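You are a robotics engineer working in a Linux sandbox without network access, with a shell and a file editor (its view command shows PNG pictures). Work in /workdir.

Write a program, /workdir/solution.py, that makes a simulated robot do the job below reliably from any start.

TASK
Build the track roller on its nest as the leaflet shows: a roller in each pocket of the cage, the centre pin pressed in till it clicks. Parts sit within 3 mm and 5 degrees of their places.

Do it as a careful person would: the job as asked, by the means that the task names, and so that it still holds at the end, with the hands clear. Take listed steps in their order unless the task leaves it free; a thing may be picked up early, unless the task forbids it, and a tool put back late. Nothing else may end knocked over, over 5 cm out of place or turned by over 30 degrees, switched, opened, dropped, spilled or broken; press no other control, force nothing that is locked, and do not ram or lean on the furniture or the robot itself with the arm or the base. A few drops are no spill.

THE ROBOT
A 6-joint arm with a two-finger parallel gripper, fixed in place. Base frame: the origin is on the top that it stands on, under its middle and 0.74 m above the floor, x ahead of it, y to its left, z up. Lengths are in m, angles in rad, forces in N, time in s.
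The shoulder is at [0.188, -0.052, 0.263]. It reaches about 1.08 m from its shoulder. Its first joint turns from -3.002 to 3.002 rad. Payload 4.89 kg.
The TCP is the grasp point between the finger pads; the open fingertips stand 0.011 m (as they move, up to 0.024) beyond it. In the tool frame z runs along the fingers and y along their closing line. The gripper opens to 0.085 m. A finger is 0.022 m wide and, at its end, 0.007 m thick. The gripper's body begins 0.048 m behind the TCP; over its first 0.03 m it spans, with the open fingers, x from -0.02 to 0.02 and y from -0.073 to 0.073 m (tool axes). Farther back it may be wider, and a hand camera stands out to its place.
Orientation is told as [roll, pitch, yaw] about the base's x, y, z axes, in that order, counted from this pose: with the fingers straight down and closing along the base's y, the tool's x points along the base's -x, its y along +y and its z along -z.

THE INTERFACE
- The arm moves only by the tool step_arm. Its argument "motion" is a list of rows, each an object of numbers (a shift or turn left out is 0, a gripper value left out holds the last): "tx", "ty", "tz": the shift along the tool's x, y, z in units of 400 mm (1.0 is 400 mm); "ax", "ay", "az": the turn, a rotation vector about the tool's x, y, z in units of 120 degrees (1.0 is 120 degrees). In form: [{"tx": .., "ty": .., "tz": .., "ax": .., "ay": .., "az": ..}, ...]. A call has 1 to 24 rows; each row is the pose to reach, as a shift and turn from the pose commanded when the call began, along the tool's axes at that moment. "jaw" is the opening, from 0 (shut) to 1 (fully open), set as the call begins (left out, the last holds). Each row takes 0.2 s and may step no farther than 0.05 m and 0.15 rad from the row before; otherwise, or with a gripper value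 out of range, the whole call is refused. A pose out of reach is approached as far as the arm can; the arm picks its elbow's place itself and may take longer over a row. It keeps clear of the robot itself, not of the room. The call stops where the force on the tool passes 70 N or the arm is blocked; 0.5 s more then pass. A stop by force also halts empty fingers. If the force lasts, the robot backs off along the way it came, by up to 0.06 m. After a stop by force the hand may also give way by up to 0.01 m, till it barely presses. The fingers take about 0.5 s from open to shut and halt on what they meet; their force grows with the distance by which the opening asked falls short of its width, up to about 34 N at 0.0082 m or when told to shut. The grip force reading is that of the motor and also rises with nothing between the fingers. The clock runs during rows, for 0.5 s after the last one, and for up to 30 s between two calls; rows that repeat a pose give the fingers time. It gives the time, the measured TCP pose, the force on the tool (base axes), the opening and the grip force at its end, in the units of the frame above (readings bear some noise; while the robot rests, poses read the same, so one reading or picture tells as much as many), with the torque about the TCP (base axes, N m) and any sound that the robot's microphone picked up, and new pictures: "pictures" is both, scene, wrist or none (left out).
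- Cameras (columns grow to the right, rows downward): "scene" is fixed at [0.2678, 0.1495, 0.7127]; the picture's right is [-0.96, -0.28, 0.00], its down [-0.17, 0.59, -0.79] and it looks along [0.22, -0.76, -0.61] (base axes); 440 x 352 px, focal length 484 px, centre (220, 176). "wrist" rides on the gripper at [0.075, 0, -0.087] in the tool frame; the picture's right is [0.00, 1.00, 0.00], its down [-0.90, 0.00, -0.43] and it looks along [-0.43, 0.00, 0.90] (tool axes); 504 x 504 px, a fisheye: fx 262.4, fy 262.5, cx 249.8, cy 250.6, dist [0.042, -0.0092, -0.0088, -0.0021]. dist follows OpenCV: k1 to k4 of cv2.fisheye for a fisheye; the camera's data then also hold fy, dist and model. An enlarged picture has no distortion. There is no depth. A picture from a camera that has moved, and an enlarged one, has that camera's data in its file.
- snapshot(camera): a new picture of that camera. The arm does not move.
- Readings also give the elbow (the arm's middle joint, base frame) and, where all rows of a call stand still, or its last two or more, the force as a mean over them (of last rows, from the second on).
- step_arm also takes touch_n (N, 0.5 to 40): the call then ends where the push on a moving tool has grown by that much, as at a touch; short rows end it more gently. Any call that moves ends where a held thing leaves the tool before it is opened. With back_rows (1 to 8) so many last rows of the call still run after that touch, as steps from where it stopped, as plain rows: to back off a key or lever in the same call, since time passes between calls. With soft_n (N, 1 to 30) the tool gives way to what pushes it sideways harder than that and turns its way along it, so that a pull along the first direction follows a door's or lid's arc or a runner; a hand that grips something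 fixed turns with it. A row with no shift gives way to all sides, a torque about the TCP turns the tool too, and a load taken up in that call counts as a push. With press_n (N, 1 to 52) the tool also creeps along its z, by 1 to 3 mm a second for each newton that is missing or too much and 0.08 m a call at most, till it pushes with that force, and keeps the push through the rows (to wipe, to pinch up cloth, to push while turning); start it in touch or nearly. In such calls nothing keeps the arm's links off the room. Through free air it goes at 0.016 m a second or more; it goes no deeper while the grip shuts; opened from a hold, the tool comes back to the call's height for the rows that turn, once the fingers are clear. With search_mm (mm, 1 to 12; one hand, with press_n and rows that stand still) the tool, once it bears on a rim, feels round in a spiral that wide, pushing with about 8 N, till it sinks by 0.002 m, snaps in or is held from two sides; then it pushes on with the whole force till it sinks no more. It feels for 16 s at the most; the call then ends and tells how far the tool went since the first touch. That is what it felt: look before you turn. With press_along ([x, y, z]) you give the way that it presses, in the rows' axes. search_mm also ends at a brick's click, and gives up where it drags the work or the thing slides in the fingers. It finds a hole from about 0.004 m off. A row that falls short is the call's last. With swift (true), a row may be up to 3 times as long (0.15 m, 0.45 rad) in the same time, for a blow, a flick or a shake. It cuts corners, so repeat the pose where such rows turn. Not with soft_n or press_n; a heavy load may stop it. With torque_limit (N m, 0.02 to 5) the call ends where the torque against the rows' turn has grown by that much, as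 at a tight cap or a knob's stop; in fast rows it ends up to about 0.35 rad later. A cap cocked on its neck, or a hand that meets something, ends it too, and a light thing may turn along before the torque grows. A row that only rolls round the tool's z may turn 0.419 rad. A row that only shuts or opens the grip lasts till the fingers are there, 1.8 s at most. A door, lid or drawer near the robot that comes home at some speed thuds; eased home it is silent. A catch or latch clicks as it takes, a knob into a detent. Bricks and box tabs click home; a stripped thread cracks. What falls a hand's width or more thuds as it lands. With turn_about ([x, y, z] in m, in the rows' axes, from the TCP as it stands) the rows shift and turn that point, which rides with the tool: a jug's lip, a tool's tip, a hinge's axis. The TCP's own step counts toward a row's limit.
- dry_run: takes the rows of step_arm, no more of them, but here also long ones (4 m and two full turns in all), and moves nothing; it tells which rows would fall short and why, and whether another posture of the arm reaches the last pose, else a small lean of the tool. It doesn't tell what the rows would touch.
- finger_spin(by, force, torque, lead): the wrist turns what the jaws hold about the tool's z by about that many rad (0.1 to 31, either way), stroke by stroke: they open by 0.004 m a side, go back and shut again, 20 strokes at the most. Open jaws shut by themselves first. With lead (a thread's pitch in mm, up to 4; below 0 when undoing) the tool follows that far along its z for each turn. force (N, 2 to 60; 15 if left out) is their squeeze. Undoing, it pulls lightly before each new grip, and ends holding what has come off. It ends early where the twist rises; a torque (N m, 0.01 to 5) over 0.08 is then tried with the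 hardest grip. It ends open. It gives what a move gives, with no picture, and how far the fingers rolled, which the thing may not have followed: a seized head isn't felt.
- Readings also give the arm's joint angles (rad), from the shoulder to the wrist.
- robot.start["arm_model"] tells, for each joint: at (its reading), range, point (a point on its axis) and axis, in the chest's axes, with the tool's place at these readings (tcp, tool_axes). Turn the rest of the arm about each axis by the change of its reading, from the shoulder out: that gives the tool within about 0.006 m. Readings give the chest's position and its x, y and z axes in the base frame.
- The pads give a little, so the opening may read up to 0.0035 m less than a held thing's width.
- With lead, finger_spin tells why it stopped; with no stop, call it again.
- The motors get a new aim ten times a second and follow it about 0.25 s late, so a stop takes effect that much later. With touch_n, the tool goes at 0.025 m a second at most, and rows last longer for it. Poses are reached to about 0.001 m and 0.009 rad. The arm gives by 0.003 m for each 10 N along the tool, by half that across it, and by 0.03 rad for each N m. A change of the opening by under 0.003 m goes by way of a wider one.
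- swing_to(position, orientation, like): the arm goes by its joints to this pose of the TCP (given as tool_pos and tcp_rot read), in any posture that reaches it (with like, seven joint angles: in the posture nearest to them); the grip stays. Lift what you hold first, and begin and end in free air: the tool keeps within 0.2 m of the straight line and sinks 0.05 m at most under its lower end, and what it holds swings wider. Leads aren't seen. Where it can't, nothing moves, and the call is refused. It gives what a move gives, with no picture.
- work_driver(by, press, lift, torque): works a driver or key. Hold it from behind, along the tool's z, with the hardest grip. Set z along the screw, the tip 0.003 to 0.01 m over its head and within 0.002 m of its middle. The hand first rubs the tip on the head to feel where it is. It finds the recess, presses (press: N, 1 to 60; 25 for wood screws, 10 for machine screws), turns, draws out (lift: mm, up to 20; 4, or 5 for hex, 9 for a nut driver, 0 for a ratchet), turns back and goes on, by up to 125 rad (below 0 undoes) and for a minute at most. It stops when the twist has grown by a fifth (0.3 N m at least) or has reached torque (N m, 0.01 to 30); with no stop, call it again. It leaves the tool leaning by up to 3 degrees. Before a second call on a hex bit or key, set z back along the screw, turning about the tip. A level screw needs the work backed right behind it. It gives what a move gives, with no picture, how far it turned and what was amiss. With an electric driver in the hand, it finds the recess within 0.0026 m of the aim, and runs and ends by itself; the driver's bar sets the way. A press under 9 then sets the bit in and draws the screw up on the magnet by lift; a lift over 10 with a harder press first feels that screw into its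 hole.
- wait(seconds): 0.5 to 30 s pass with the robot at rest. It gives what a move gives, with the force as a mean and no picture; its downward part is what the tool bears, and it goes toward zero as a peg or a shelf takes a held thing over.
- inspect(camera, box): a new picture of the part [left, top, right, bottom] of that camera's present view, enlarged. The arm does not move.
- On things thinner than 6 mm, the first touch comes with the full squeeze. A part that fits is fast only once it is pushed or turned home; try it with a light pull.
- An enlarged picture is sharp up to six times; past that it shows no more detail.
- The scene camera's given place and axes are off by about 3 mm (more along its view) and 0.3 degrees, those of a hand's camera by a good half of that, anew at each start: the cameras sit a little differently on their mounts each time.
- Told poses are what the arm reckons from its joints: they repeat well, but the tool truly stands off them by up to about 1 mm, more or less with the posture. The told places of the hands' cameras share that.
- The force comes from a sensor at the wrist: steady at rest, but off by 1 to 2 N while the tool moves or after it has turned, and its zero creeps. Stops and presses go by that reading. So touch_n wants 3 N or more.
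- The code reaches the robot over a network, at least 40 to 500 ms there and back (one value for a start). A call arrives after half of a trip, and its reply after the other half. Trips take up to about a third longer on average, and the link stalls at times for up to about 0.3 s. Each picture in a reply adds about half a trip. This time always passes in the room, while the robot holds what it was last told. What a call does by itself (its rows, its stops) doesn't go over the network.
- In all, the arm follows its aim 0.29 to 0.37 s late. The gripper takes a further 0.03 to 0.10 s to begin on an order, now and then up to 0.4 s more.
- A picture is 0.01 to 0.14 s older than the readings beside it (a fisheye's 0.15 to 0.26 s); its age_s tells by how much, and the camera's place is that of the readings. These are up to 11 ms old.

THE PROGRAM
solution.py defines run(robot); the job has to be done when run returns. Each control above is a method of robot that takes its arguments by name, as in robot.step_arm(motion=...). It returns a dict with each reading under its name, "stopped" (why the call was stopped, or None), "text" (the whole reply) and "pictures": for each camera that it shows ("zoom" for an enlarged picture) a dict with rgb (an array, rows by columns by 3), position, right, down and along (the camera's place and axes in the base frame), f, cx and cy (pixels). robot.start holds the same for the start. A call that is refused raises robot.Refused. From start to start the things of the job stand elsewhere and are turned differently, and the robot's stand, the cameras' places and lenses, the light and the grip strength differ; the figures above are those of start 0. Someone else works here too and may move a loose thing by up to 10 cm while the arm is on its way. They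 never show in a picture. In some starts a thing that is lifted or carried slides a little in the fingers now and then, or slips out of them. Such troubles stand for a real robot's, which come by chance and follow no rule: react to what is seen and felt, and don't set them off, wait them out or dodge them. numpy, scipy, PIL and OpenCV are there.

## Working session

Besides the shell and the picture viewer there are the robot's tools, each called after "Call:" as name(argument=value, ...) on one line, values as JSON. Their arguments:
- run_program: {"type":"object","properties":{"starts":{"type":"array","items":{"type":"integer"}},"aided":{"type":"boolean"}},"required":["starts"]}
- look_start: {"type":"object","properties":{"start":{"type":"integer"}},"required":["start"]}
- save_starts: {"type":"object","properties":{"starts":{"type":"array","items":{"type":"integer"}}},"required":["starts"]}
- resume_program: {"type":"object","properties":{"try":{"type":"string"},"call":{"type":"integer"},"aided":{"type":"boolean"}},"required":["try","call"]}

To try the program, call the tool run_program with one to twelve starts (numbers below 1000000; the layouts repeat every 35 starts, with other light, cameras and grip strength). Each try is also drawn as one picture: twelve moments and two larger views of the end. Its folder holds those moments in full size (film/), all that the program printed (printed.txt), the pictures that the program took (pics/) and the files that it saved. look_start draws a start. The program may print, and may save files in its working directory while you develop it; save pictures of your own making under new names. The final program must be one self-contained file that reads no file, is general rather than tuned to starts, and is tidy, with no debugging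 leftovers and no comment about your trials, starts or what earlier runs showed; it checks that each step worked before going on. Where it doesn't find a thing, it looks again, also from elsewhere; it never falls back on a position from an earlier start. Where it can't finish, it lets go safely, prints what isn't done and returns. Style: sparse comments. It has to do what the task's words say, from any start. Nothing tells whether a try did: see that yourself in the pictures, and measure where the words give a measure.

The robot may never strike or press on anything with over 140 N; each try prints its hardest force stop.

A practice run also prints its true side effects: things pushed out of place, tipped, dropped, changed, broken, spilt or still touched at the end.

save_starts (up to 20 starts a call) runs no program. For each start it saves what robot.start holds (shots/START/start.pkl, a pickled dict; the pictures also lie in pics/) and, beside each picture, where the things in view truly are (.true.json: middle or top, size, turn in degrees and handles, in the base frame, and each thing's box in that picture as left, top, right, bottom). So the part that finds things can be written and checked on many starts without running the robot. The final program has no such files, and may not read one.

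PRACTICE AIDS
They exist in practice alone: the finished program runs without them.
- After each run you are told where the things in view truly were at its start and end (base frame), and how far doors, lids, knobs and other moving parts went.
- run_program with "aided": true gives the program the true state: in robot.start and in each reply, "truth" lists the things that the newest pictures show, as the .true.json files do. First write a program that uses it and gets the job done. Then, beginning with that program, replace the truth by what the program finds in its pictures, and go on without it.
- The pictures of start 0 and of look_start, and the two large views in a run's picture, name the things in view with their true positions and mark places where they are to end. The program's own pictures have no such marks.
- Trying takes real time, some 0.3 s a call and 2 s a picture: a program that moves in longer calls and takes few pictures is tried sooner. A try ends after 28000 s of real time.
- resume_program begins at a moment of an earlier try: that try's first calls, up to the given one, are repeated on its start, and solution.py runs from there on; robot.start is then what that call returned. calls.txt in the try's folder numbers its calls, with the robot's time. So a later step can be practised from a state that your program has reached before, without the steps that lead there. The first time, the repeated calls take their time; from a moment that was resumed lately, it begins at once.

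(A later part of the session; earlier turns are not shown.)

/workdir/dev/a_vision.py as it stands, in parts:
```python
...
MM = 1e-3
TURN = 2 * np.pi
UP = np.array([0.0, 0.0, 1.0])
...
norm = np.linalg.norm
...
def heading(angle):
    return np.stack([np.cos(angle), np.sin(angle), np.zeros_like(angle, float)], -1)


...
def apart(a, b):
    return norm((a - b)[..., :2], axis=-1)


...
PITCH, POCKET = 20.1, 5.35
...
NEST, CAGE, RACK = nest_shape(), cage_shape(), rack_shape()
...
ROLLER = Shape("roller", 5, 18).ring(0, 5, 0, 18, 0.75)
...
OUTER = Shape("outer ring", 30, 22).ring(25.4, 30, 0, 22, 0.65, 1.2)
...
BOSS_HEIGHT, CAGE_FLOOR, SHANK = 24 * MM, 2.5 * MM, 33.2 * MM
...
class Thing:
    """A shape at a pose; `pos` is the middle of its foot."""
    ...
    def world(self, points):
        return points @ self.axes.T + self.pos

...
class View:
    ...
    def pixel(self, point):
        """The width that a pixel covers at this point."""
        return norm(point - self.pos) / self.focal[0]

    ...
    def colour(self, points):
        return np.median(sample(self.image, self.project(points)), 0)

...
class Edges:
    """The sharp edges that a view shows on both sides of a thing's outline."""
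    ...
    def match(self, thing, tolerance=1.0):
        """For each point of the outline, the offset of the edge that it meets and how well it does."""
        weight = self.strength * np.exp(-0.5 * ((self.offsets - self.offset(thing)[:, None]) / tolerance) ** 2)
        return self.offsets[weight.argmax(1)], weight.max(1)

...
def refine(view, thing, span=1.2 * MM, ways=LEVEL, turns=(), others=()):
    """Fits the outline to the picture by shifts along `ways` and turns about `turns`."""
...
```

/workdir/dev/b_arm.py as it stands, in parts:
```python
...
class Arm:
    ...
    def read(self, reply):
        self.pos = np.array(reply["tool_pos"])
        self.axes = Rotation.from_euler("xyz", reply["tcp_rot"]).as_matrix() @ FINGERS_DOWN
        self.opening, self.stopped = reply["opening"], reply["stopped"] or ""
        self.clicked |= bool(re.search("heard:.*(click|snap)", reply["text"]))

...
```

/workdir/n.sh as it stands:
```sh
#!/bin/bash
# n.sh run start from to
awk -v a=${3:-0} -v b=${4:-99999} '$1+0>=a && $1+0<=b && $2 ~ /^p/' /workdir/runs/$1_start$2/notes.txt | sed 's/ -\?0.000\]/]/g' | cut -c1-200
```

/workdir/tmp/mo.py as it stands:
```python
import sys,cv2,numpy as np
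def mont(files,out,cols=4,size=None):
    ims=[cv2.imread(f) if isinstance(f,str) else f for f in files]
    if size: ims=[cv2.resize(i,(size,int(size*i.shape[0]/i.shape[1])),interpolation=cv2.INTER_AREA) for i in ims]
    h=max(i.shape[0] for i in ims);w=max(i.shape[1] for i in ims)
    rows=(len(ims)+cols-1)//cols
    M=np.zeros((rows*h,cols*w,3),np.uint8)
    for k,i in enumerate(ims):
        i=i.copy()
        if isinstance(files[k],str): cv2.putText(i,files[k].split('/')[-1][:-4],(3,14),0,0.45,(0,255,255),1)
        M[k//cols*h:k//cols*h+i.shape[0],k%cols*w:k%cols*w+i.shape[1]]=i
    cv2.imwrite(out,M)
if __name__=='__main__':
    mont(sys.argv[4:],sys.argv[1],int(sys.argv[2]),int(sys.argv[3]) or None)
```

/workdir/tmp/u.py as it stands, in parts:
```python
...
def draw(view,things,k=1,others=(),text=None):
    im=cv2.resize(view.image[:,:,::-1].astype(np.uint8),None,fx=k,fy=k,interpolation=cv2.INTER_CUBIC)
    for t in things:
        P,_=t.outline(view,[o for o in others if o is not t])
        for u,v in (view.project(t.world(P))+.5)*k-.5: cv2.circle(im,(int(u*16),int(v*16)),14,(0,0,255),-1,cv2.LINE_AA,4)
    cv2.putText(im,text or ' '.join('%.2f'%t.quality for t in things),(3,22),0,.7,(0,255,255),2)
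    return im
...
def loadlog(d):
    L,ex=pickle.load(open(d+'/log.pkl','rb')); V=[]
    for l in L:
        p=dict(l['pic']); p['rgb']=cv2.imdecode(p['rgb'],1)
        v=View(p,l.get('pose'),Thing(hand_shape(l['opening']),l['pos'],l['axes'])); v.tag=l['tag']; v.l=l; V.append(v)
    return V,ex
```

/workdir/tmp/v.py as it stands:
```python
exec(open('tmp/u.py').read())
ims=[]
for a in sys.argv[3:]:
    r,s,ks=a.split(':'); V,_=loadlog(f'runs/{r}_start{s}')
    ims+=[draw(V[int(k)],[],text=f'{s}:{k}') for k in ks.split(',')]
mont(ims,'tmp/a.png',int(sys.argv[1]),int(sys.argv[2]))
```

```bash
cd /workdir && ./n.sh 012 5 0 620 | grep -v -E "settle|grip \[" | cut -c1-170
```

```text
25 p6 calibration [75.069 1.084 -85.103] [0.750 0.092] 0.6099 [0.75, 0.75, 0.76, 0.78, 0.74]
33 p6 rise -0.0001
54 p12 rol 0.78 rol 0.78 ste 0.78 rac 0.84 out 0.73 fla 0.66 inn 0.73 cen 0.78 rol 0.82 rol 0.79 rol 0.78 rol 0.78 blo 0.73 rol 0.68 rol 0.67 rol 0.67 rol 0.64
66 p14 took stepped side plate 0.0567 [-0.114 0.033 -0.085] 0.7379
78 p15 insert False [-0.100 0.416 0.015]
85 p17 confirm stepped side plate [-0.302 -0.373 0.169] 0.5435 0.0000
95 p19 took roller cage 0.0464 [-0.035 0.057 -0.025] 0.7031
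109 p20 insert False [-0.106 0.097 -0.225]
115 p22 confirm roller cage [-0.276 -0.348 -0.027] 0.5491 -0.0005
124 p24 took roller 0.0100 [-0.092 0.191 -0.063] 0.6889
132 p25 insert False [-0.329 0.764 -0.265]
138 p27 confirm roller [-0.480 0.443 1.013] 0.5519 0.0000
148 p27 press 10 -0.0002 False
149 p27 rollers [0.773] 0.7196 [-0.511 0.884] -0.0003
158 p29 took roller 0.0100 [-0.072 0.043 -0.052] 0.7355
170 p30 insert False [-0.313 0.714 -0.067]
176 p32 confirm roller [-0.256 0.231 1.578] 0.5996 0.0000
185 p32 press 10 -0.0001 False
187 p32 rollers [0.734 0.779] 0.7032 [0.041 -0.233] 0.0040
195 p34 took roller 0.0100 [-0.186 -0.142 -0.134] 0.6362
212 p35 insert False [-0.383 0.085 0.074]
218 p37 confirm roller [-0.377 0.160 0.753] 0.6273 0.0000
218 p37 rollers [0.812 0.844 0.802] 0.6966 [0.145 -0.327] 0.0171
227 p39 took roller 0.0100 [-0.141 0.004 -0.103] 0.7305
243 p40 insert False [-0.185 -0.348 -0.243]
250 p42 confirm roller [0.525 -0.521 0.060] 0.6405 0.0000
250 p42 rollers [0.767 0.857 0.781 0.806] 0.7084 [0.508 -0.053] 0.0232
258 p44 took roller 0.0100 [-0.011 0.050 -0.007] 0.8249
273 p45 insert False [-0.025 0.578 -0.047]
280 p47 confirm roller [0.162 0.336 0.357] 0.7453 0.0000
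280 p47 rollers [0.798 0.837 0.806 0.785 0.834] 0.7556 [-0.546 0.594] 0.0344
288 p49 took roller 0.0100 [-0.133 0.044 -0.087] 0.7080
300 p50 insert False [-0.117 -0.131 -0.183]
306 p52 confirm roller [-0.732 -0.450 -0.070] 0.5873 0.0000
306 p52 rollers [0.787 0.841 0.842 0.752 0.794 0.868] 0.7478 [-0.410 -0.522] 0.0295
315 p54 took roller 0.0100 [-0.502 0.029 -0.329] 0.7384
330 p55 insert False [-0.152 0.281 0.178]
336 p57 confirm roller [-0.262 -0.288 0.647] 0.6952 0.0000
336 p57 rollers [0.674 0.561 0.428 0.674 0.818 0.835 0.829] 0.7021 [0.744 -0.446] -0.0051
337 p58 fallen roller
346 p59 fallen roller
354 p60 fallen roller [0.715 0.259 0.028] 1.6393 0.6941 [0.734 0.260 0.028] 1.4359 0.6007
362 p61 MISHAP the roller is not where it was
364 p62 fallen roller [0.775 0.301 0.094] 1.4988 0.5657 [0.757 0.304 0.105] 1.6037 0.5296
374 p63 MISHAP the roller is not where it was
376 p64 fallen roller [0.766 0.319 0.133] 1.6454 0.6643 [0.781 0.312 0.120] 1.7757 0.5715
386 p65 MISHAP the roller is not where it was
389 p66 fallen roller [0.789 0.306 0.109] 1.4818 0.5446 [0.765 0.324 0.142] 1.6626 0.5469
400 p67 MISHAP the roller is not where it was
402 p68 fallen roller [0.769 0.320 0.134] 1.6080 0.6157 [0.787 0.298 0.096] 1.5860 0.5756
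412 p69 rearrange roller [0.768 0.323 0.141] 1.6013 0.5656 1.0400
423 p69 MISHAP the grip missed the roller
426 p70 fallen roller [0.784 0.294 0.088] 1.4487 0.5504 [0.774 0.302 0.101] 1.0133 0.5059
437 p71 MISHAP the roller is not where it was
439 p72 fallen roller [0.766 0.302 0.105] 1.4604 0.5887 [0.779 0.306 0.107] 0.9316 0.5408
450 p73 MISHAP the roller is not where it was
452 p74 fallen roller [0.776 0.314 0.124] 1.5457 0.5521 [0.770 0.307 0.108] 0.9359 0.5409
463 p75 rearrange roller [0.771 0.316 0.127] 1.5311 0.5376 1.0400
473 p75 MISHAP the grip missed the roller
476 p76 fallen roller [0.785 0.290 0.082] 1.6238 0.6315 [0.785 0.297 0.092] 0.9739 0.5573
487 p77 MISHAP the roller is not where it was
489 p78 fallen roller [0.777 0.310 0.117] 1.6690 0.5624 [0.843 0.282 0.061] 1.7322 0.5280
499 p79 MISHAP the roller is not where it was
501 p80 fallen roller [0.777 0.316 0.127] 1.5589 0.5856 [0.755 0.305 0.113] 1.5248 0.5518
512 p81 rearrange roller [0.776 0.317 0.130] 1.5547 0.5450 1.0400
522 p81 MISHAP the grip missed the roller
525 p82 fallen roller [0.786 0.291 0.083] 1.7077 0.6538 [0.766 0.322 0.140] 1.4819 0.5442
536 p83 MISHAP the roller is not where it was
538 p84 fallen roller [0.777 0.310 0.117] 1.6528 0.5505 [0.791 0.276 0.048] 1.7124 0.5421
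549 p85 MISHAP the roller is not where it was
551 p86 fallen roller [0.784 0.304 0.105] 0.0000 0.6263 [0.785 0.288 0.079] 1.4578 0.5816
570 p88 took roller 0.0100 [-0.314 -0.209 -0.208] 0.5973
592 p89 insert False [0.087 0.297 -7.907]
592 p90 SLID [-6.346 0.014 -2.814] 0.1583 0.5762 [0.755 0.111 0.054]
592 p90 MISHAP the roller slid in the fingers
604 p90 put down True 0.1620 False [0.416 -0.576 -4.679]
612 p92 confirm roller [0.546 -0.383 -0.266] 0.6349 0.0000
612 p92 rollers [0.802 0.821 0.847 0.834 0.836 0.822 0.799] 0.7337 [0.309 -0.364] -0.0100
620 p94 took roller 0.0100 [-0.328 -0.064 -0.215] 0.6579
```

```bash
cd /workdir && python3 tmp/v.py 4 450 012:5:56,57,60,62,87,88,90,92 012:30:73,74 012:9:72,73
```

```text
(no output)
```

View /workdir/tmp/a.png

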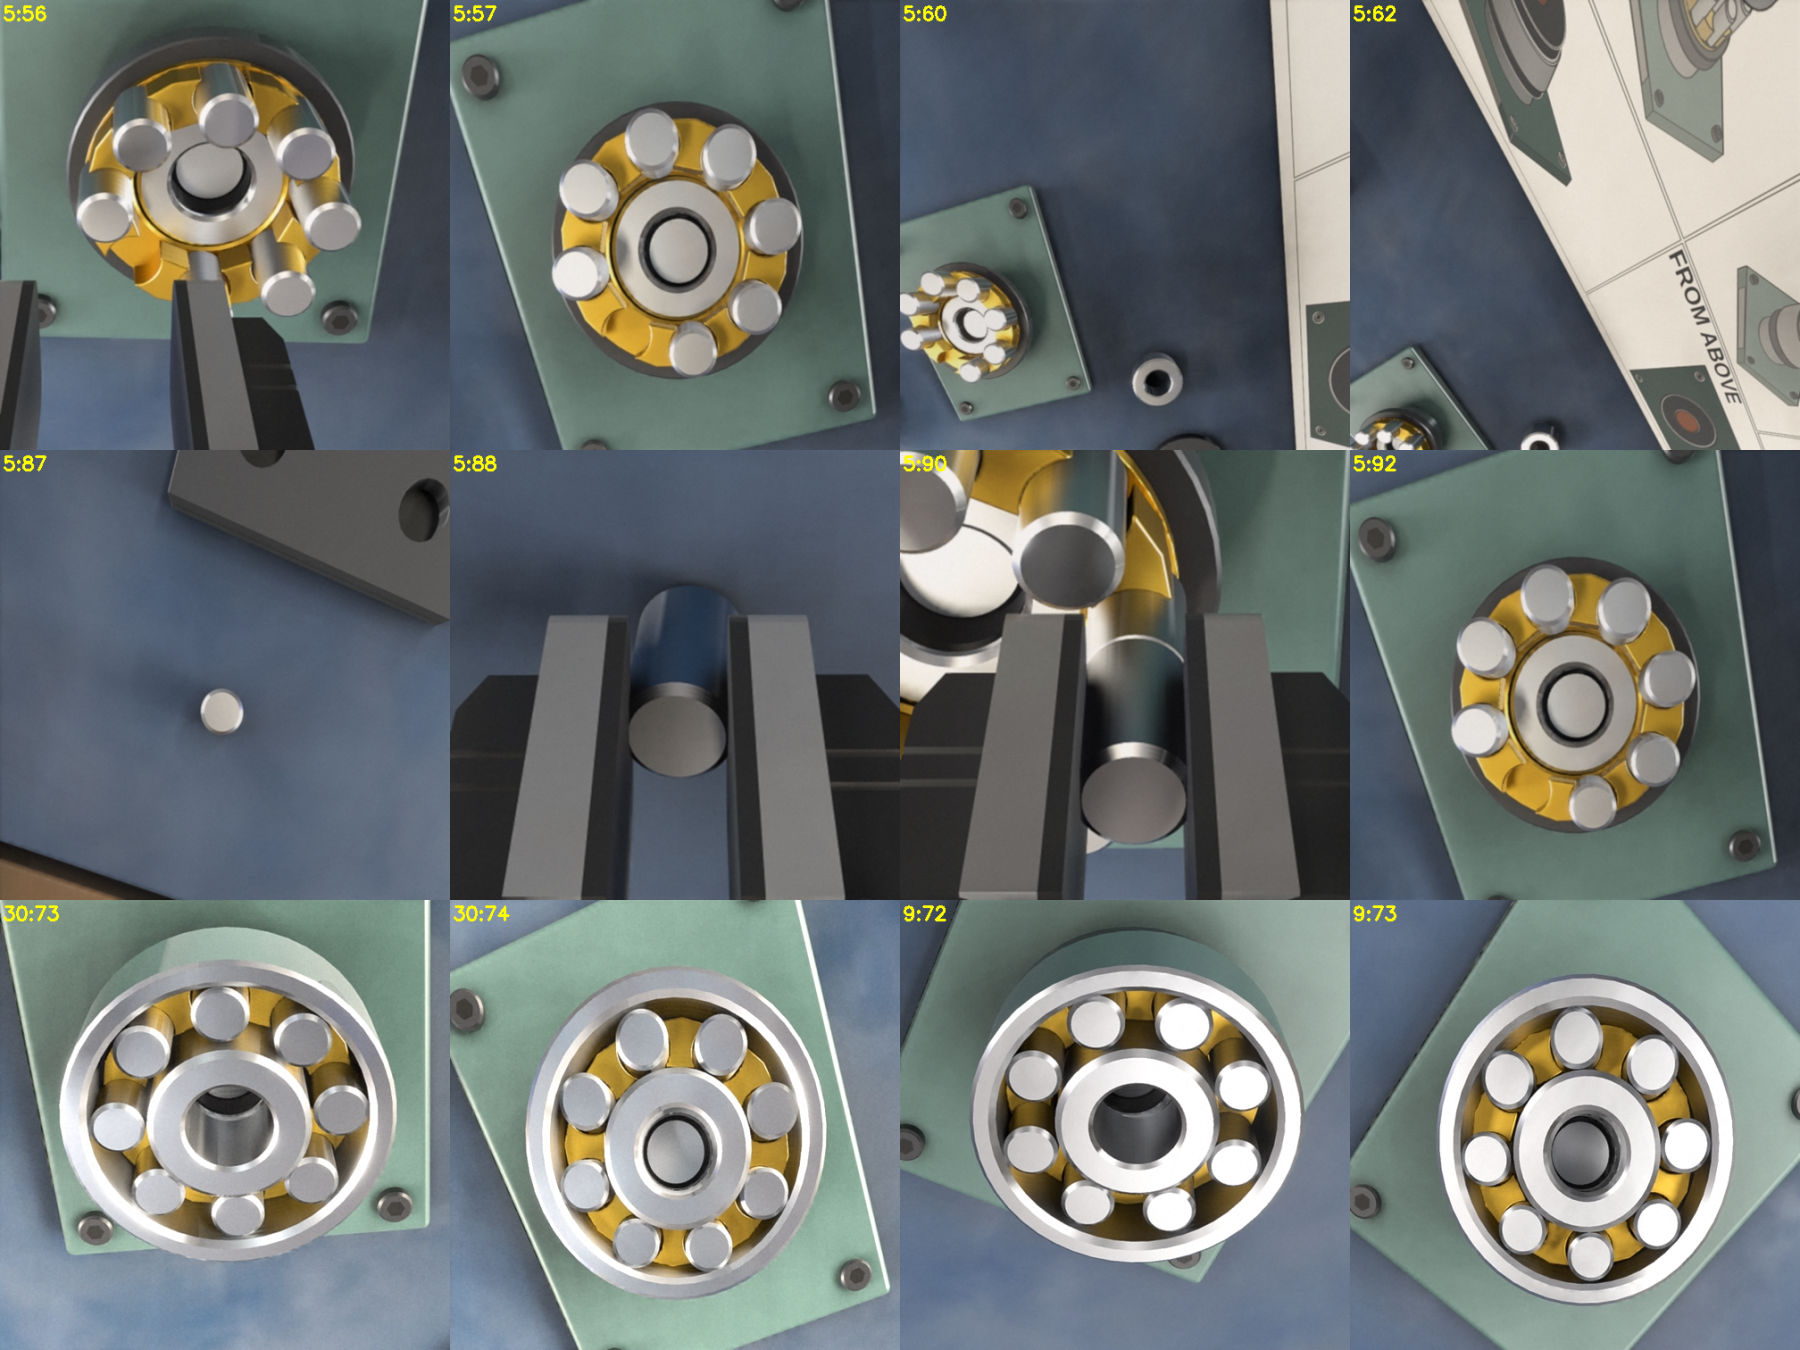

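```bash
cd /workdir && ./n.sh 012 2 455 560 | cut -c1-170; echo; ./n.sh 012 16 150 210 | cut -c1-170;  ./n.sh 012 16 345 400 | cut -c1-170; echo; ./n.sh 012 25 195 250 | cut -c1-170; ./n.sh 012 30 50 110 | cut -c1-170
```

```text
459 p69 confirm inner ring [-0.103 -0.048 0.027] 0.7327 0.0000
469 p71 took outer ring 0.0600 [0.197 0.103 0.143] 0.7006
474 p71 STOP stopped in row 11: the held thing left the tool; the commanded pose is now the measured one [0.643 -0.414 0.090] 0.0000
474 p71 MISHAP the outer ring slipped out
480 p73 confirm outer ring [-0.775 0.236 3.900] 0.1406 0.0000
491 p76 took outer ring 0.0600 [-0.274 0.123 -0.197] 0.5792
496 p77 grip [-0.062 0.034] -0.0055 0.6862
502 p77 settle 2 [0.003 -0.111] [-1.295 -0.325]
505 p77 insert False [0.050 0.074 -15.698]
512 p79 confirm outer ring [0.186 0.394 2.953] 0.2963 0.0000
513 p80 fallen outer ring
528 p81 fallen outer ring
541 p82 fallen outer ring
555 p83 fallen outer ring

156 p21 took roller cage 0.0464 [0.292 0.091 0.208] 0.6865
159 p21 STOP stopped in row 10: the held thing left the tool; the commanded pose is now the measured one [0.388 -0.315 0.084] 0.0000
159 p21 MISHAP the roller cage slipped out
166 p23 confirm roller cage [0.979 -0.181 -1.613] 0.1472 -0.0051
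176 p25 took roller cage 0.0464 [-0.020 0.123 -0.014] 0.6829
185 p26 grip [0.035 0.002] 0.0061 0.7313
191 p26 settle 2 [0.209 -0.077] [0.877 0.348]
194 p26 insert False [0.008 -0.027 0.185]
201 p28 confirm roller cage [0.230 0.156 -0.013] 0.7009 0.0003
210 p30 took roller 0.0099 [0.145 0.030 0.098] 0.8125
345 p51 insert False [-0.113 0.339 0.270]
352 p53 confirm roller [-0.126 -0.510 -0.744] 0.7348 0.0000
352 p53 rollers [0.891 0.793 0.797 0.795 0.880] 0.7625 [-0.054 -0.619] -0.0130
365 p54 MISHAP the grip missed the roller
373 p56 took roller 0.0099 [0.059 -0.011 0.042] 0.7668
379 p57 grip [0.013 0.016] -0.0019 0.7969
383 p57 settle 1 [-0.081 -0.062] [1.093 -0.033]
386 p57 insert False [-0.061 0.120 0.252]
394 p59 confirm roller [0.421 -0.076 -0.421] 0.6806 0.0000
394 p59 rollers [0.898 0.850 0.800 0.796 0.873 0.882] 0.7972 [0.177 0.236] -0.0191

195 p35 settle 2 [0.035 0.190] [0.571 -0.485]
198 p35 insert False [-0.026 0.371 -0.030]
205 p37 confirm roller [0.225 -0.103 -0.050] 0.7682 0.0000
205 p37 rollers [0.879 0.847 0.881] 0.7988 [0.011 -0.093] -0.0040
217 p38 MISHAP the grip missed the roller
227 p41 took roller 0.0099 [-0.558 -0.163 -0.394] 0.7226
235 p42 grip [-0.028 -0.016] -0.0048 0.7785
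244 p42 settle 4 [-0.096 -0.044] [0.609 -0.315]
247 p42 insert False [-0.305 -0.142 -0.205]
61 p12 rol 0.85 rol 0.84 out 0.83 rac 0.83 ste 0.79 fla 0.77 inn 0.81 cen 0.78 rol 0.84 rol 0.83 rol 0.81 rol 0.81 rol 0.79 rol 0.80 rol 0.79 rol 0.79 blo 0.78
66 p13 rearrange roller cage [0.802 -0.526 0.005] 0.0000 0.7470 -0.0000
86 p13 put down True -0.0020 True [0.155 0.329 0.100]
93 p14 MISHAP the roller cage is not where it was
102 p16 took stepped side plate 0.0565 [-0.244 -0.137 -0.175] 0.6594
```

```bash
cd /workdir && python3 tmp/v.py 4 450 012:2:74,75,78,79 012:16:54,55 012:25:38,39,40 012:30:13,14,15; grep -n "insert" runs/012_start{9,16,25}/notes.txt | tail -30 | cut -c1-100 | awk 'NR%1==0' | tail -22
```

```text
runs/012_start16/notes.txt:49:345 p51 insert False [-0.113 0.339 0.270]
runs/012_start16/notes.txt:56:386 p57 insert False [-0.061 0.120 0.252]
runs/012_start16/notes.txt:62:416 p62 insert False [-0.151 -0.030 -0.132]
runs/012_start16/notes.txt:68:446 p68 insert False [0.210 0.036 -5.654]
runs/012_start16/notes.txt:74:482 p73 insert False [-0.258 0.103 -6.372]
runs/012_start16/notes.txt:79:514 p78 insert False [-0.083 0.106 -15.666]
runs/012_start16/notes.txt:84:542 p83 insert False [0.155 -0.050 0.116]
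runs/012_start16/notes.txt:89:584 p88 insert True [-1.535 -0.269 -11.950]
runs/012_start25/notes.txt:7:78 p15 insert False [-0.400 0.103 0.114]
runs/012_start25/notes.txt:12:108 p20 insert False [-0.433 -0.013 0.490]
runs/012_start25/notes.txt:17:142 p25 insert False [-0.270 0.188 0.086]
runs/012_start25/notes.txt:23:169 p30 insert False [-0.283 0.309 0.272]
runs/012_start25/notes.txt:29:198 p35 insert False [-0.026 0.371 -0.030]
runs/012_start25/notes.txt:36:247 p42 insert False [-0.305 -0.142 -0.205]
runs/012_start25/notes.txt:42:284 p47 insert False [0.049 -0.203 -0.054]
runs/012_start25/notes.txt:48:317 p52 insert False [-0.049 0.004 -0.059]
runs/012_start25/notes.txt:54:352 p57 insert False [0.014 -0.074 0.003]
runs/012_start25/notes.txt:60:383 p62 insert False [-0.319 -0.139 -5.551]
runs/012_start25/notes.txt:66:415 p67 insert False [-0.101 -0.252 -5.880]
runs/012_start25/notes.txt:71:454 p72 insert False [-0.514 -0.120 -15.655]
runs/012_start25/notes.txt:76:482 p77 insert False [0.281 -0.248 -0.107]
runs/012_start25/notes.txt:81:517 p82 insert True [-0.836 -0.838 -11.094]
```

View /workdir/tmp/a.png

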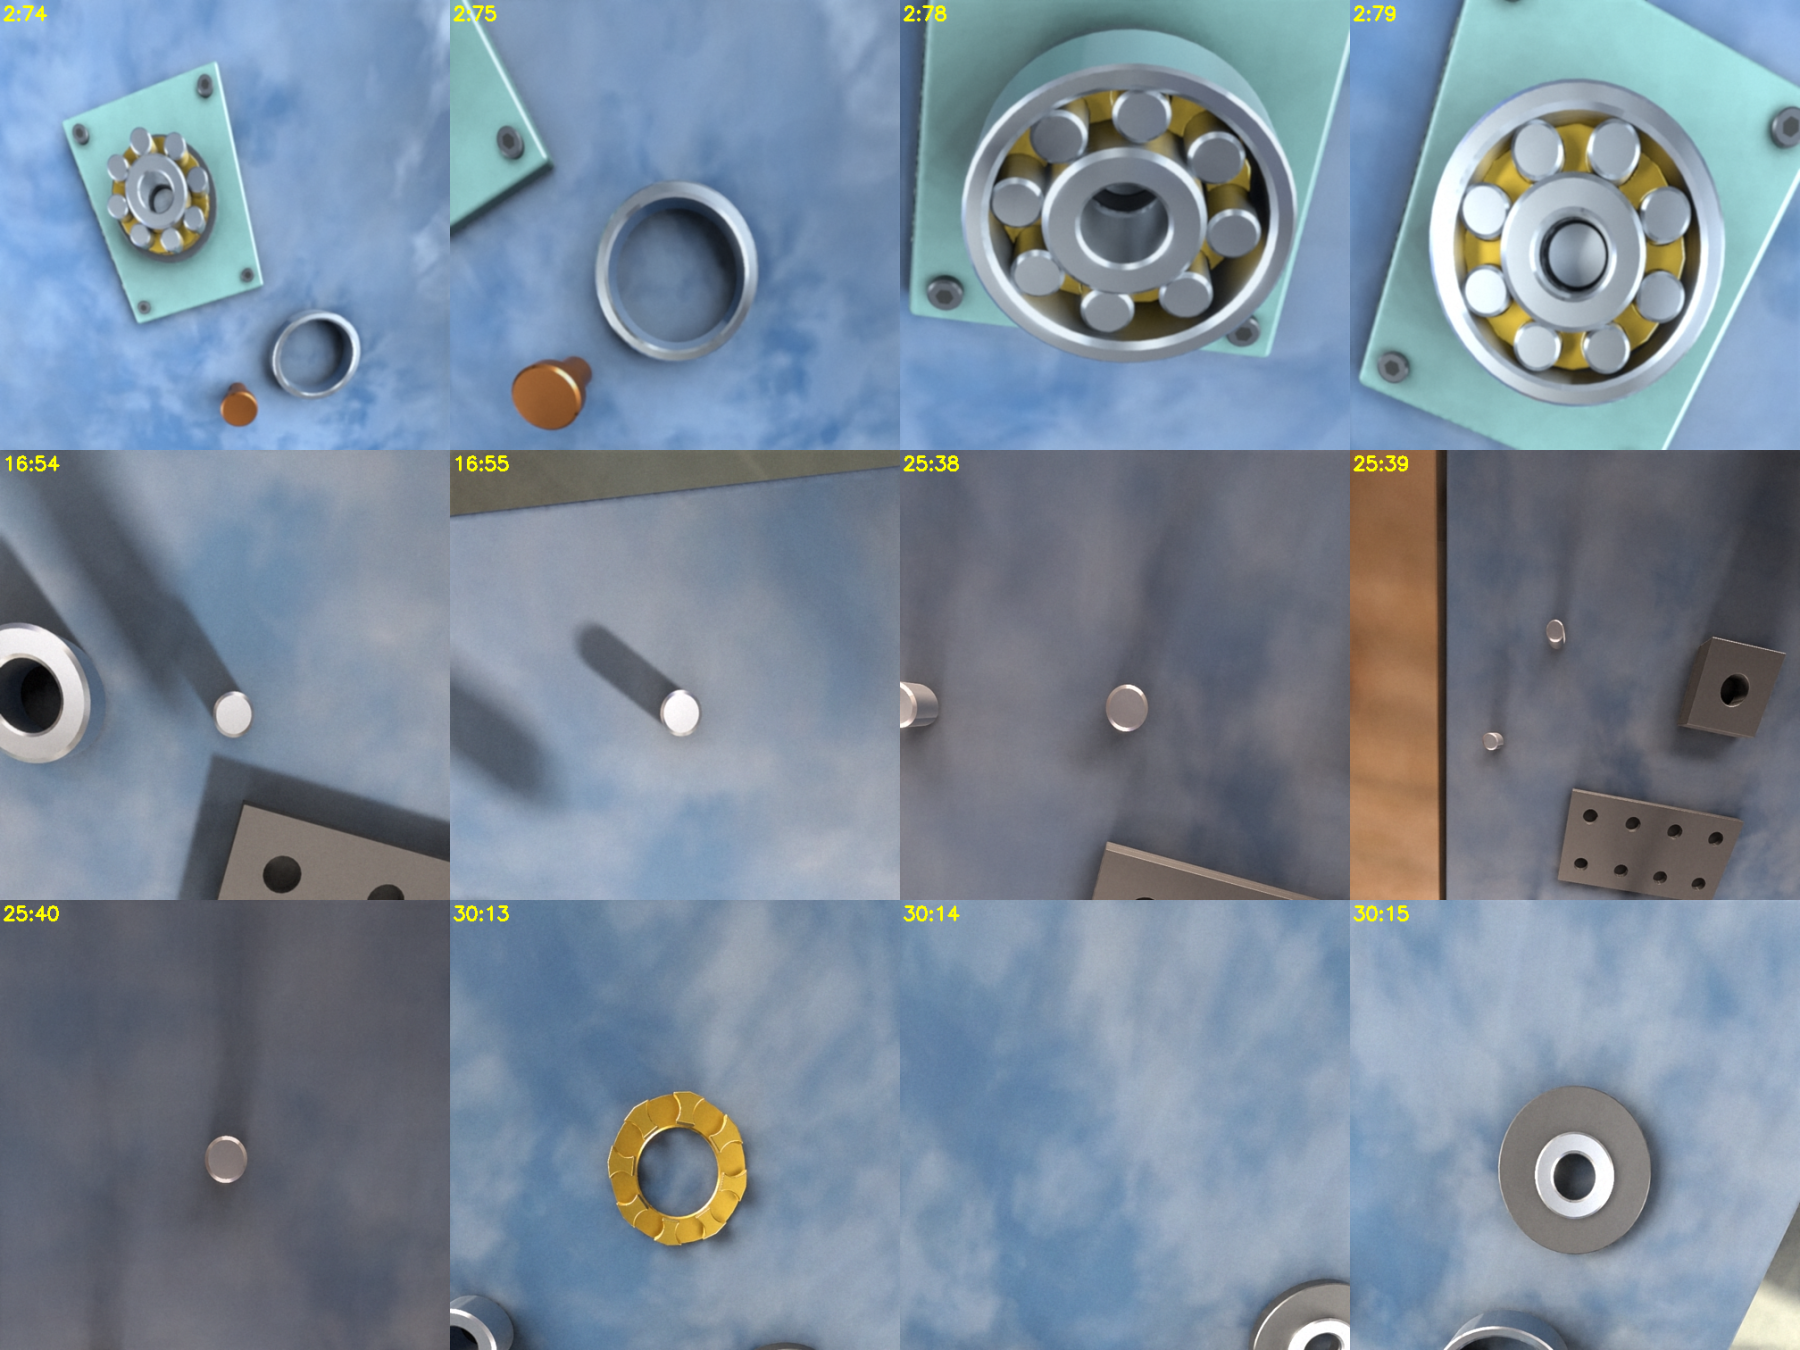

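```bash
cd /workdir && cat > tmp/t1.py <<'E'
exec(open('tmp/u.py').read())
ims=[]
for s,k in ((2,78),(30,73),(9,72)):
    V,ex=loadlog(f'runs/012_start{s}'); n=Thing(NEST,*ex['nest'])
    t=Thing(OUTER,n.pos+0.032*UP)
    for v in V[k:k+2]:
        f=refine(v,t,1.5*MM); e=Edges(v,f,MM); off,w=e.match(f,3.0); px=v.pixel(f.middle)*1e3
        print(s,v.size,'px %.3f'%px,(f.pos-t.pos)*1e3,f.quality)
        r=np.round(norm(e.points[:,:2],axis=1)*1e3,2); z=np.round(e.points[:,2]*1e3,2)
        w1=e.match(f,max(1,.15/px))[1]
        for key in sorted(set(zip(r,z))):
            m=(r==key[0])&(z==key[1])
            if m.sum()>5: print('   ',[float(x) for x in key],m.sum(),'q %.2f wide %.2f off %.2f mm'%(w1[m].mean(),w[m].mean(),np.median(off[m])*px))
        ims.append(draw(v,[f],1.3))
mont(ims,'tmp/a.png',3,640)
E
python3 tmp/t1.py
```

```text
2 [504 504] px 0.169 [0.3601 0.2993 0.    ] 0.6799773999589246
    [25.4, 20.8] 82 q 0.58 wide 0.91 off 0.17 mm
    [26.6, 22.0] 85 q 0.76 wide 0.84 off 0.08 mm
    [29.35, 22.0] 92 q 0.49 wide 0.85 off 0.21 mm
    [30.0, 0.65] 37 q 0.89 wide 0.94 off -0.04 mm
    [30.0, 21.35] 94 q 0.79 wide 0.88 off 0.00 mm
2 [504 504] px 0.216 [ 0.2285 -0.395   0.    ] 0.7022856988893956
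    [25.4, 20.8] 82 q 0.77 wide 0.96 off 0.16 mm
    [26.6, 22.0] 85 q 0.62 wide 0.66 off 0.05 mm
    [29.35, 22.0] 92 q 0.61 wide 0.81 off 0.11 mm
    [30.0, 21.35] 94 q 0.82 wide 0.89 off -0.05 mm
30 [504 504] px 0.168 [-0.3226  0.6055  0.    ] 0.6253604285032334
    [25.4, 20.8] 82 q 0.55 wide 0.91 off 0.17 mm
    [26.6, 22.0] 85 q 0.67 wide 0.86 off 0.13 mm
    [29.35, 22.0] 92 q 0.40 wide 0.81 off 0.21 mm
    [30.0, 0.65] 36 q 0.89 wide 0.97 off -0.08 mm
    [30.0, 21.35] 94 q 0.70 wide 0.86 off 0.04 mm
30 [504 504] px 0.213 [-0.6406  0.7416  0.    ] 0.8082127368715222
    [25.4, 20.8] 82 q 0.90 wide 0.98 off 0.05 mm
    [26.6, 22.0] 85 q 0.83 wide 0.91 off -0.05 mm
    [29.35, 22.0] 92 q 0.74 wide 0.86 off 0.11 mm
    [30.0, 21.35] 94 q 0.76 wide 0.88 off -0.11 mm
9 [504 504] px 0.169 [0.6211 1.0484 0.    ] 0.7753029390128302
    [25.4, 20.8] 82 q 0.89 wide 0.97 off 0.04 mm
    [26.6, 22.0] 85 q 0.82 wide 0.89 off 0.04 mm
    [29.35, 22.0] 92 q 0.81 wide 0.96 off 0.08 mm
    [30.0, 0.65] 36 q 0.77 wide 0.84 off -0.06 mm
    [30.0, 21.35] 94 q 0.66 wide 0.89 off -0.04 mm
9 [504 504] px 0.212 [0.3319 1.5681 0.    ] 0.8413426216497537
    [25.4, 20.8] 82 q 0.93 wide 0.98 off 0.05 mm
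    [26.6, 22.0] 85 q 0.85 wide 0.87 off 0.05 mm
    [29.35, 22.0] 92 q 0.90 wide 0.97 off 0.11 mm
    [30.0, 21.35] 94 q 0.81 wide 0.87 off -0.05 mm
```

View /workdir/tmp/a.png

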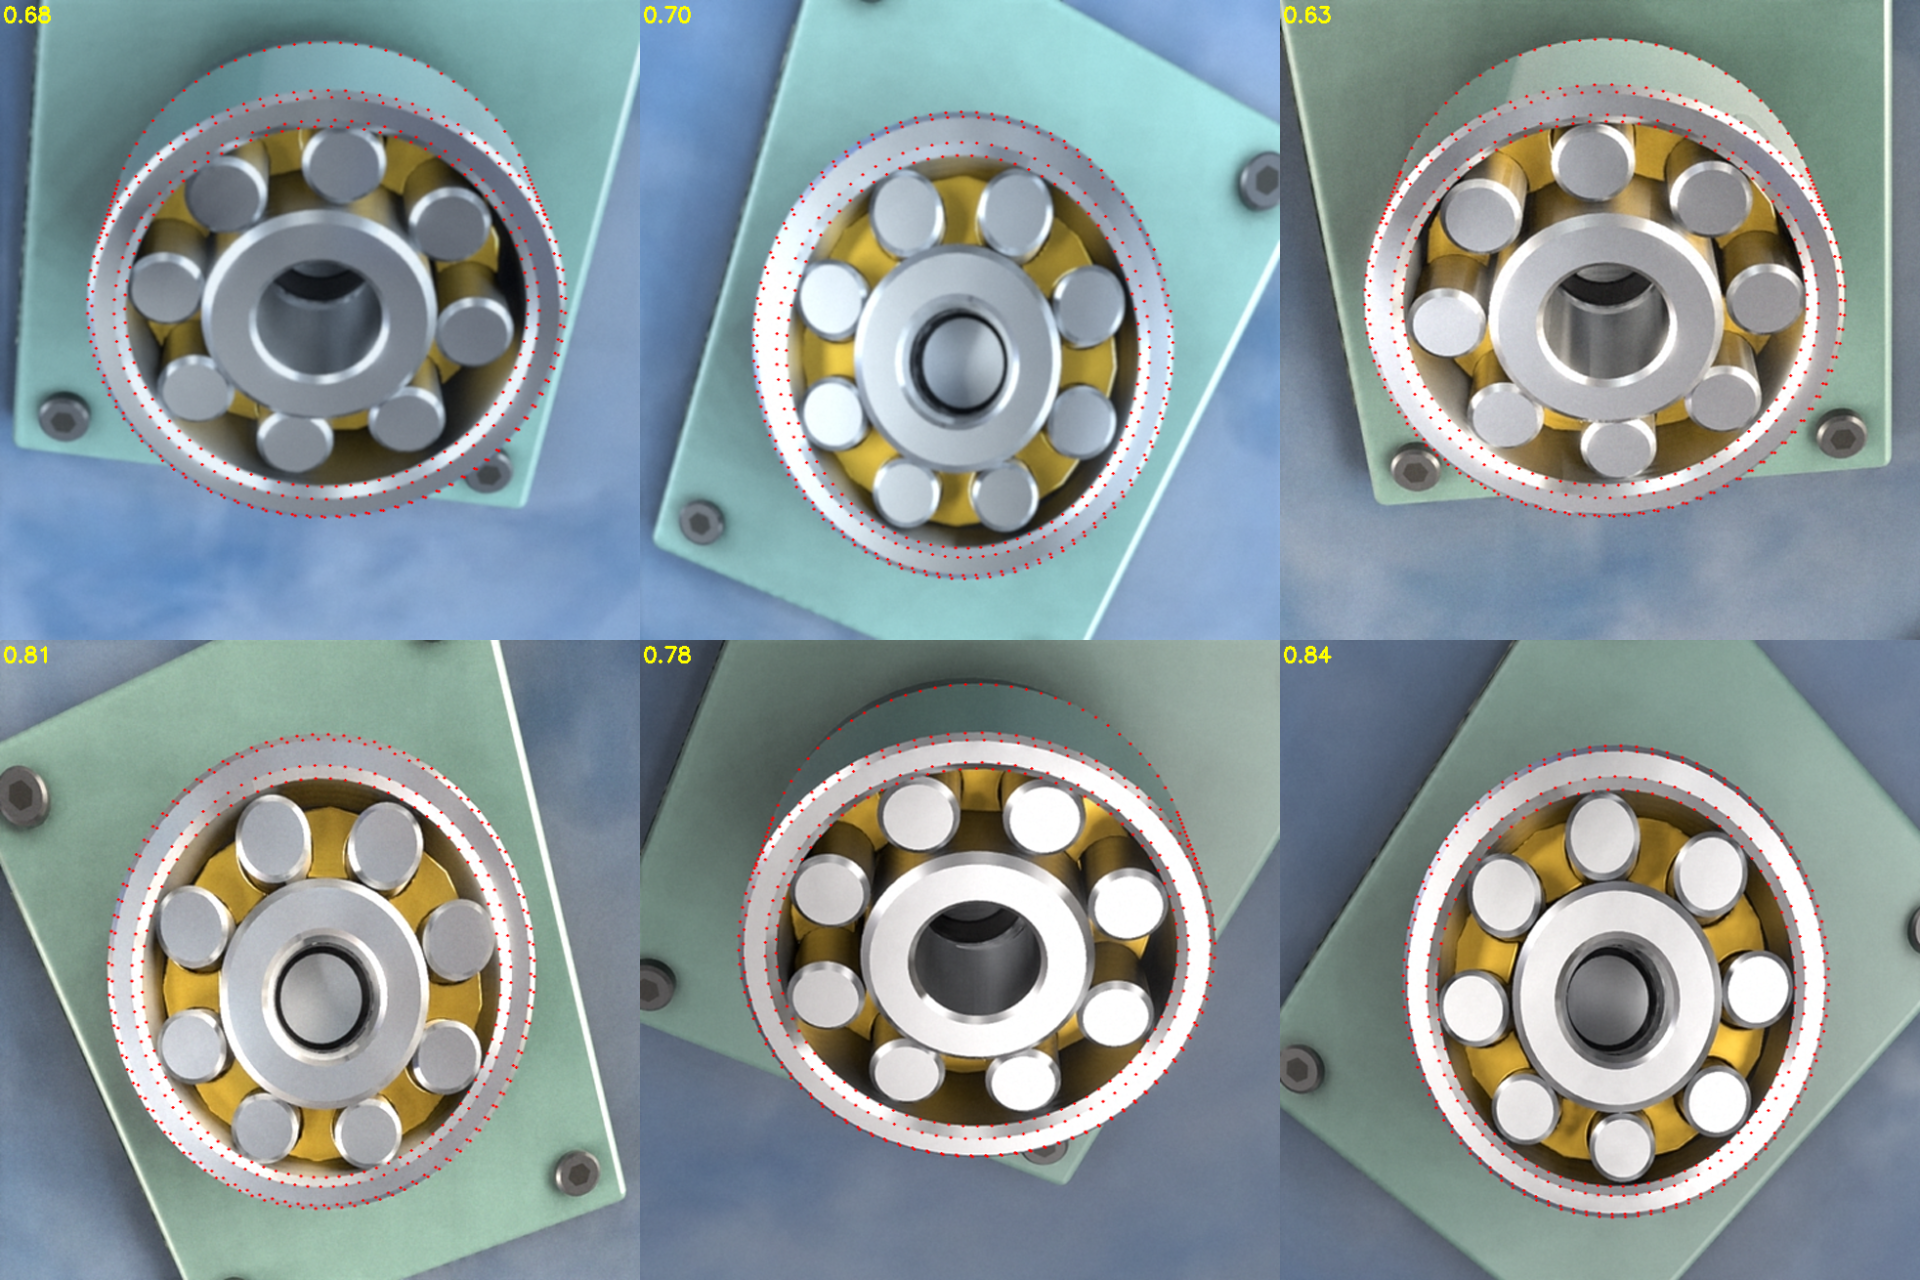

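```bash
cd /workdir && cat > tmp/t2.py <<'E'
exec(open('tmp/u.py').read())
R=[]
for s in (2,30,9,16,5,25):
    V,ex=loadlog(f'runs/012_start{s}'); n=Thing(NEST,*ex['nest'])
    cage=Thing(CAGE,n.pos+0.032*UP,n.axes); rollers=[]
    for l in open(f'runs/012_start{s}/notes.txt'):
        w=l.split()
        if len(w)>2 and w[2]=='rollers':
            k=int(w[1][1:]); cnt=len(l[l.index('[')+1:l.index(']')].split()); top=V[k]
            pockets=lambda c:[Thing(ROLLER,p) for p in c.world(PITCH*MM*heading(np.arange(8)*TURN/8)+CAGE_FLOOR*UP)]
            cage=refine(top,cage,2*MM,others=pockets(cage)[:cnt])
            fits=[refine(top,p) for p in pockets(cage)]
            posts=cage.world(PITCH*MM*heading((np.arange(8)+.5)*TURN/8)+CAGE.height*UP)
            y=lambda pts:float(np.log(top.colour(pts)+12)@[1,0,-1])
            yb=y(posts)
            for i,(f,p) in enumerate(zip(fits,pockets(cage))):
                pts=p.pos+ROLLER.height*UP+2.5*MM*heading(np.arange(12)*TURN/12)
                R.append((s,k,i<cnt,f.quality,y(pts),yb,apart(f.pos,p.pos)*1e3,cage.quality))
R=np.array(R)
for s in (2,30,9,16,5,25):
  for pres in (1,0):
    m=(R[:,0]==s)&(R[:,2]==pres); print(s,pres,m.sum(),*['%.2f..%.2f'%(R[m,j].min(),R[m,j].max()) for j in (3,4,5,6,7)])
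E
python3 tmp/t2.py
```

```text
2 1 36 0.71..0.86 -0.20..-0.00 1.00..1.04 0.09..0.56 0.62..0.69
2 0 28 0.36..0.49 0.96..1.15 1.00..1.04 0.27..1.58 0.62..0.69
30 1 36 0.81..0.91 -0.06..-0.00 1.13..1.15 0.07..0.83 0.75..0.79
30 0 28 0.44..0.61 1.10..1.28 1.14..1.15 0.90..1.64 0.75..0.79
9 1 36 0.81..0.92 -0.00..0.02 0.67..1.13 0.17..0.74 0.78..0.85
9 0 28 0.47..0.59 0.22..1.24 0.67..1.13 0.42..1.82 0.78..0.82
16 1 36 0.76..0.91 -0.00..0.06 1.18..1.21 0.02..0.78 0.75..0.80
16 0 28 0.44..0.57 0.96..1.25 1.18..1.21 0.30..1.81 0.76..0.80
5 1 43 0.74..0.87 -0.01..0.09 1.14..1.24 0.07..0.72 0.69..0.76
5 0 29 0.41..0.53 0.78..1.35 1.14..1.24 0.43..1.91 0.69..0.76
25 1 36 0.82..0.90 0.00..0.10 1.24..1.31 0.04..0.52 0.78..0.84
25 0 28 0.42..0.56 1.23..1.38 1.24..1.31 0.21..1.75 0.78..0.84
```

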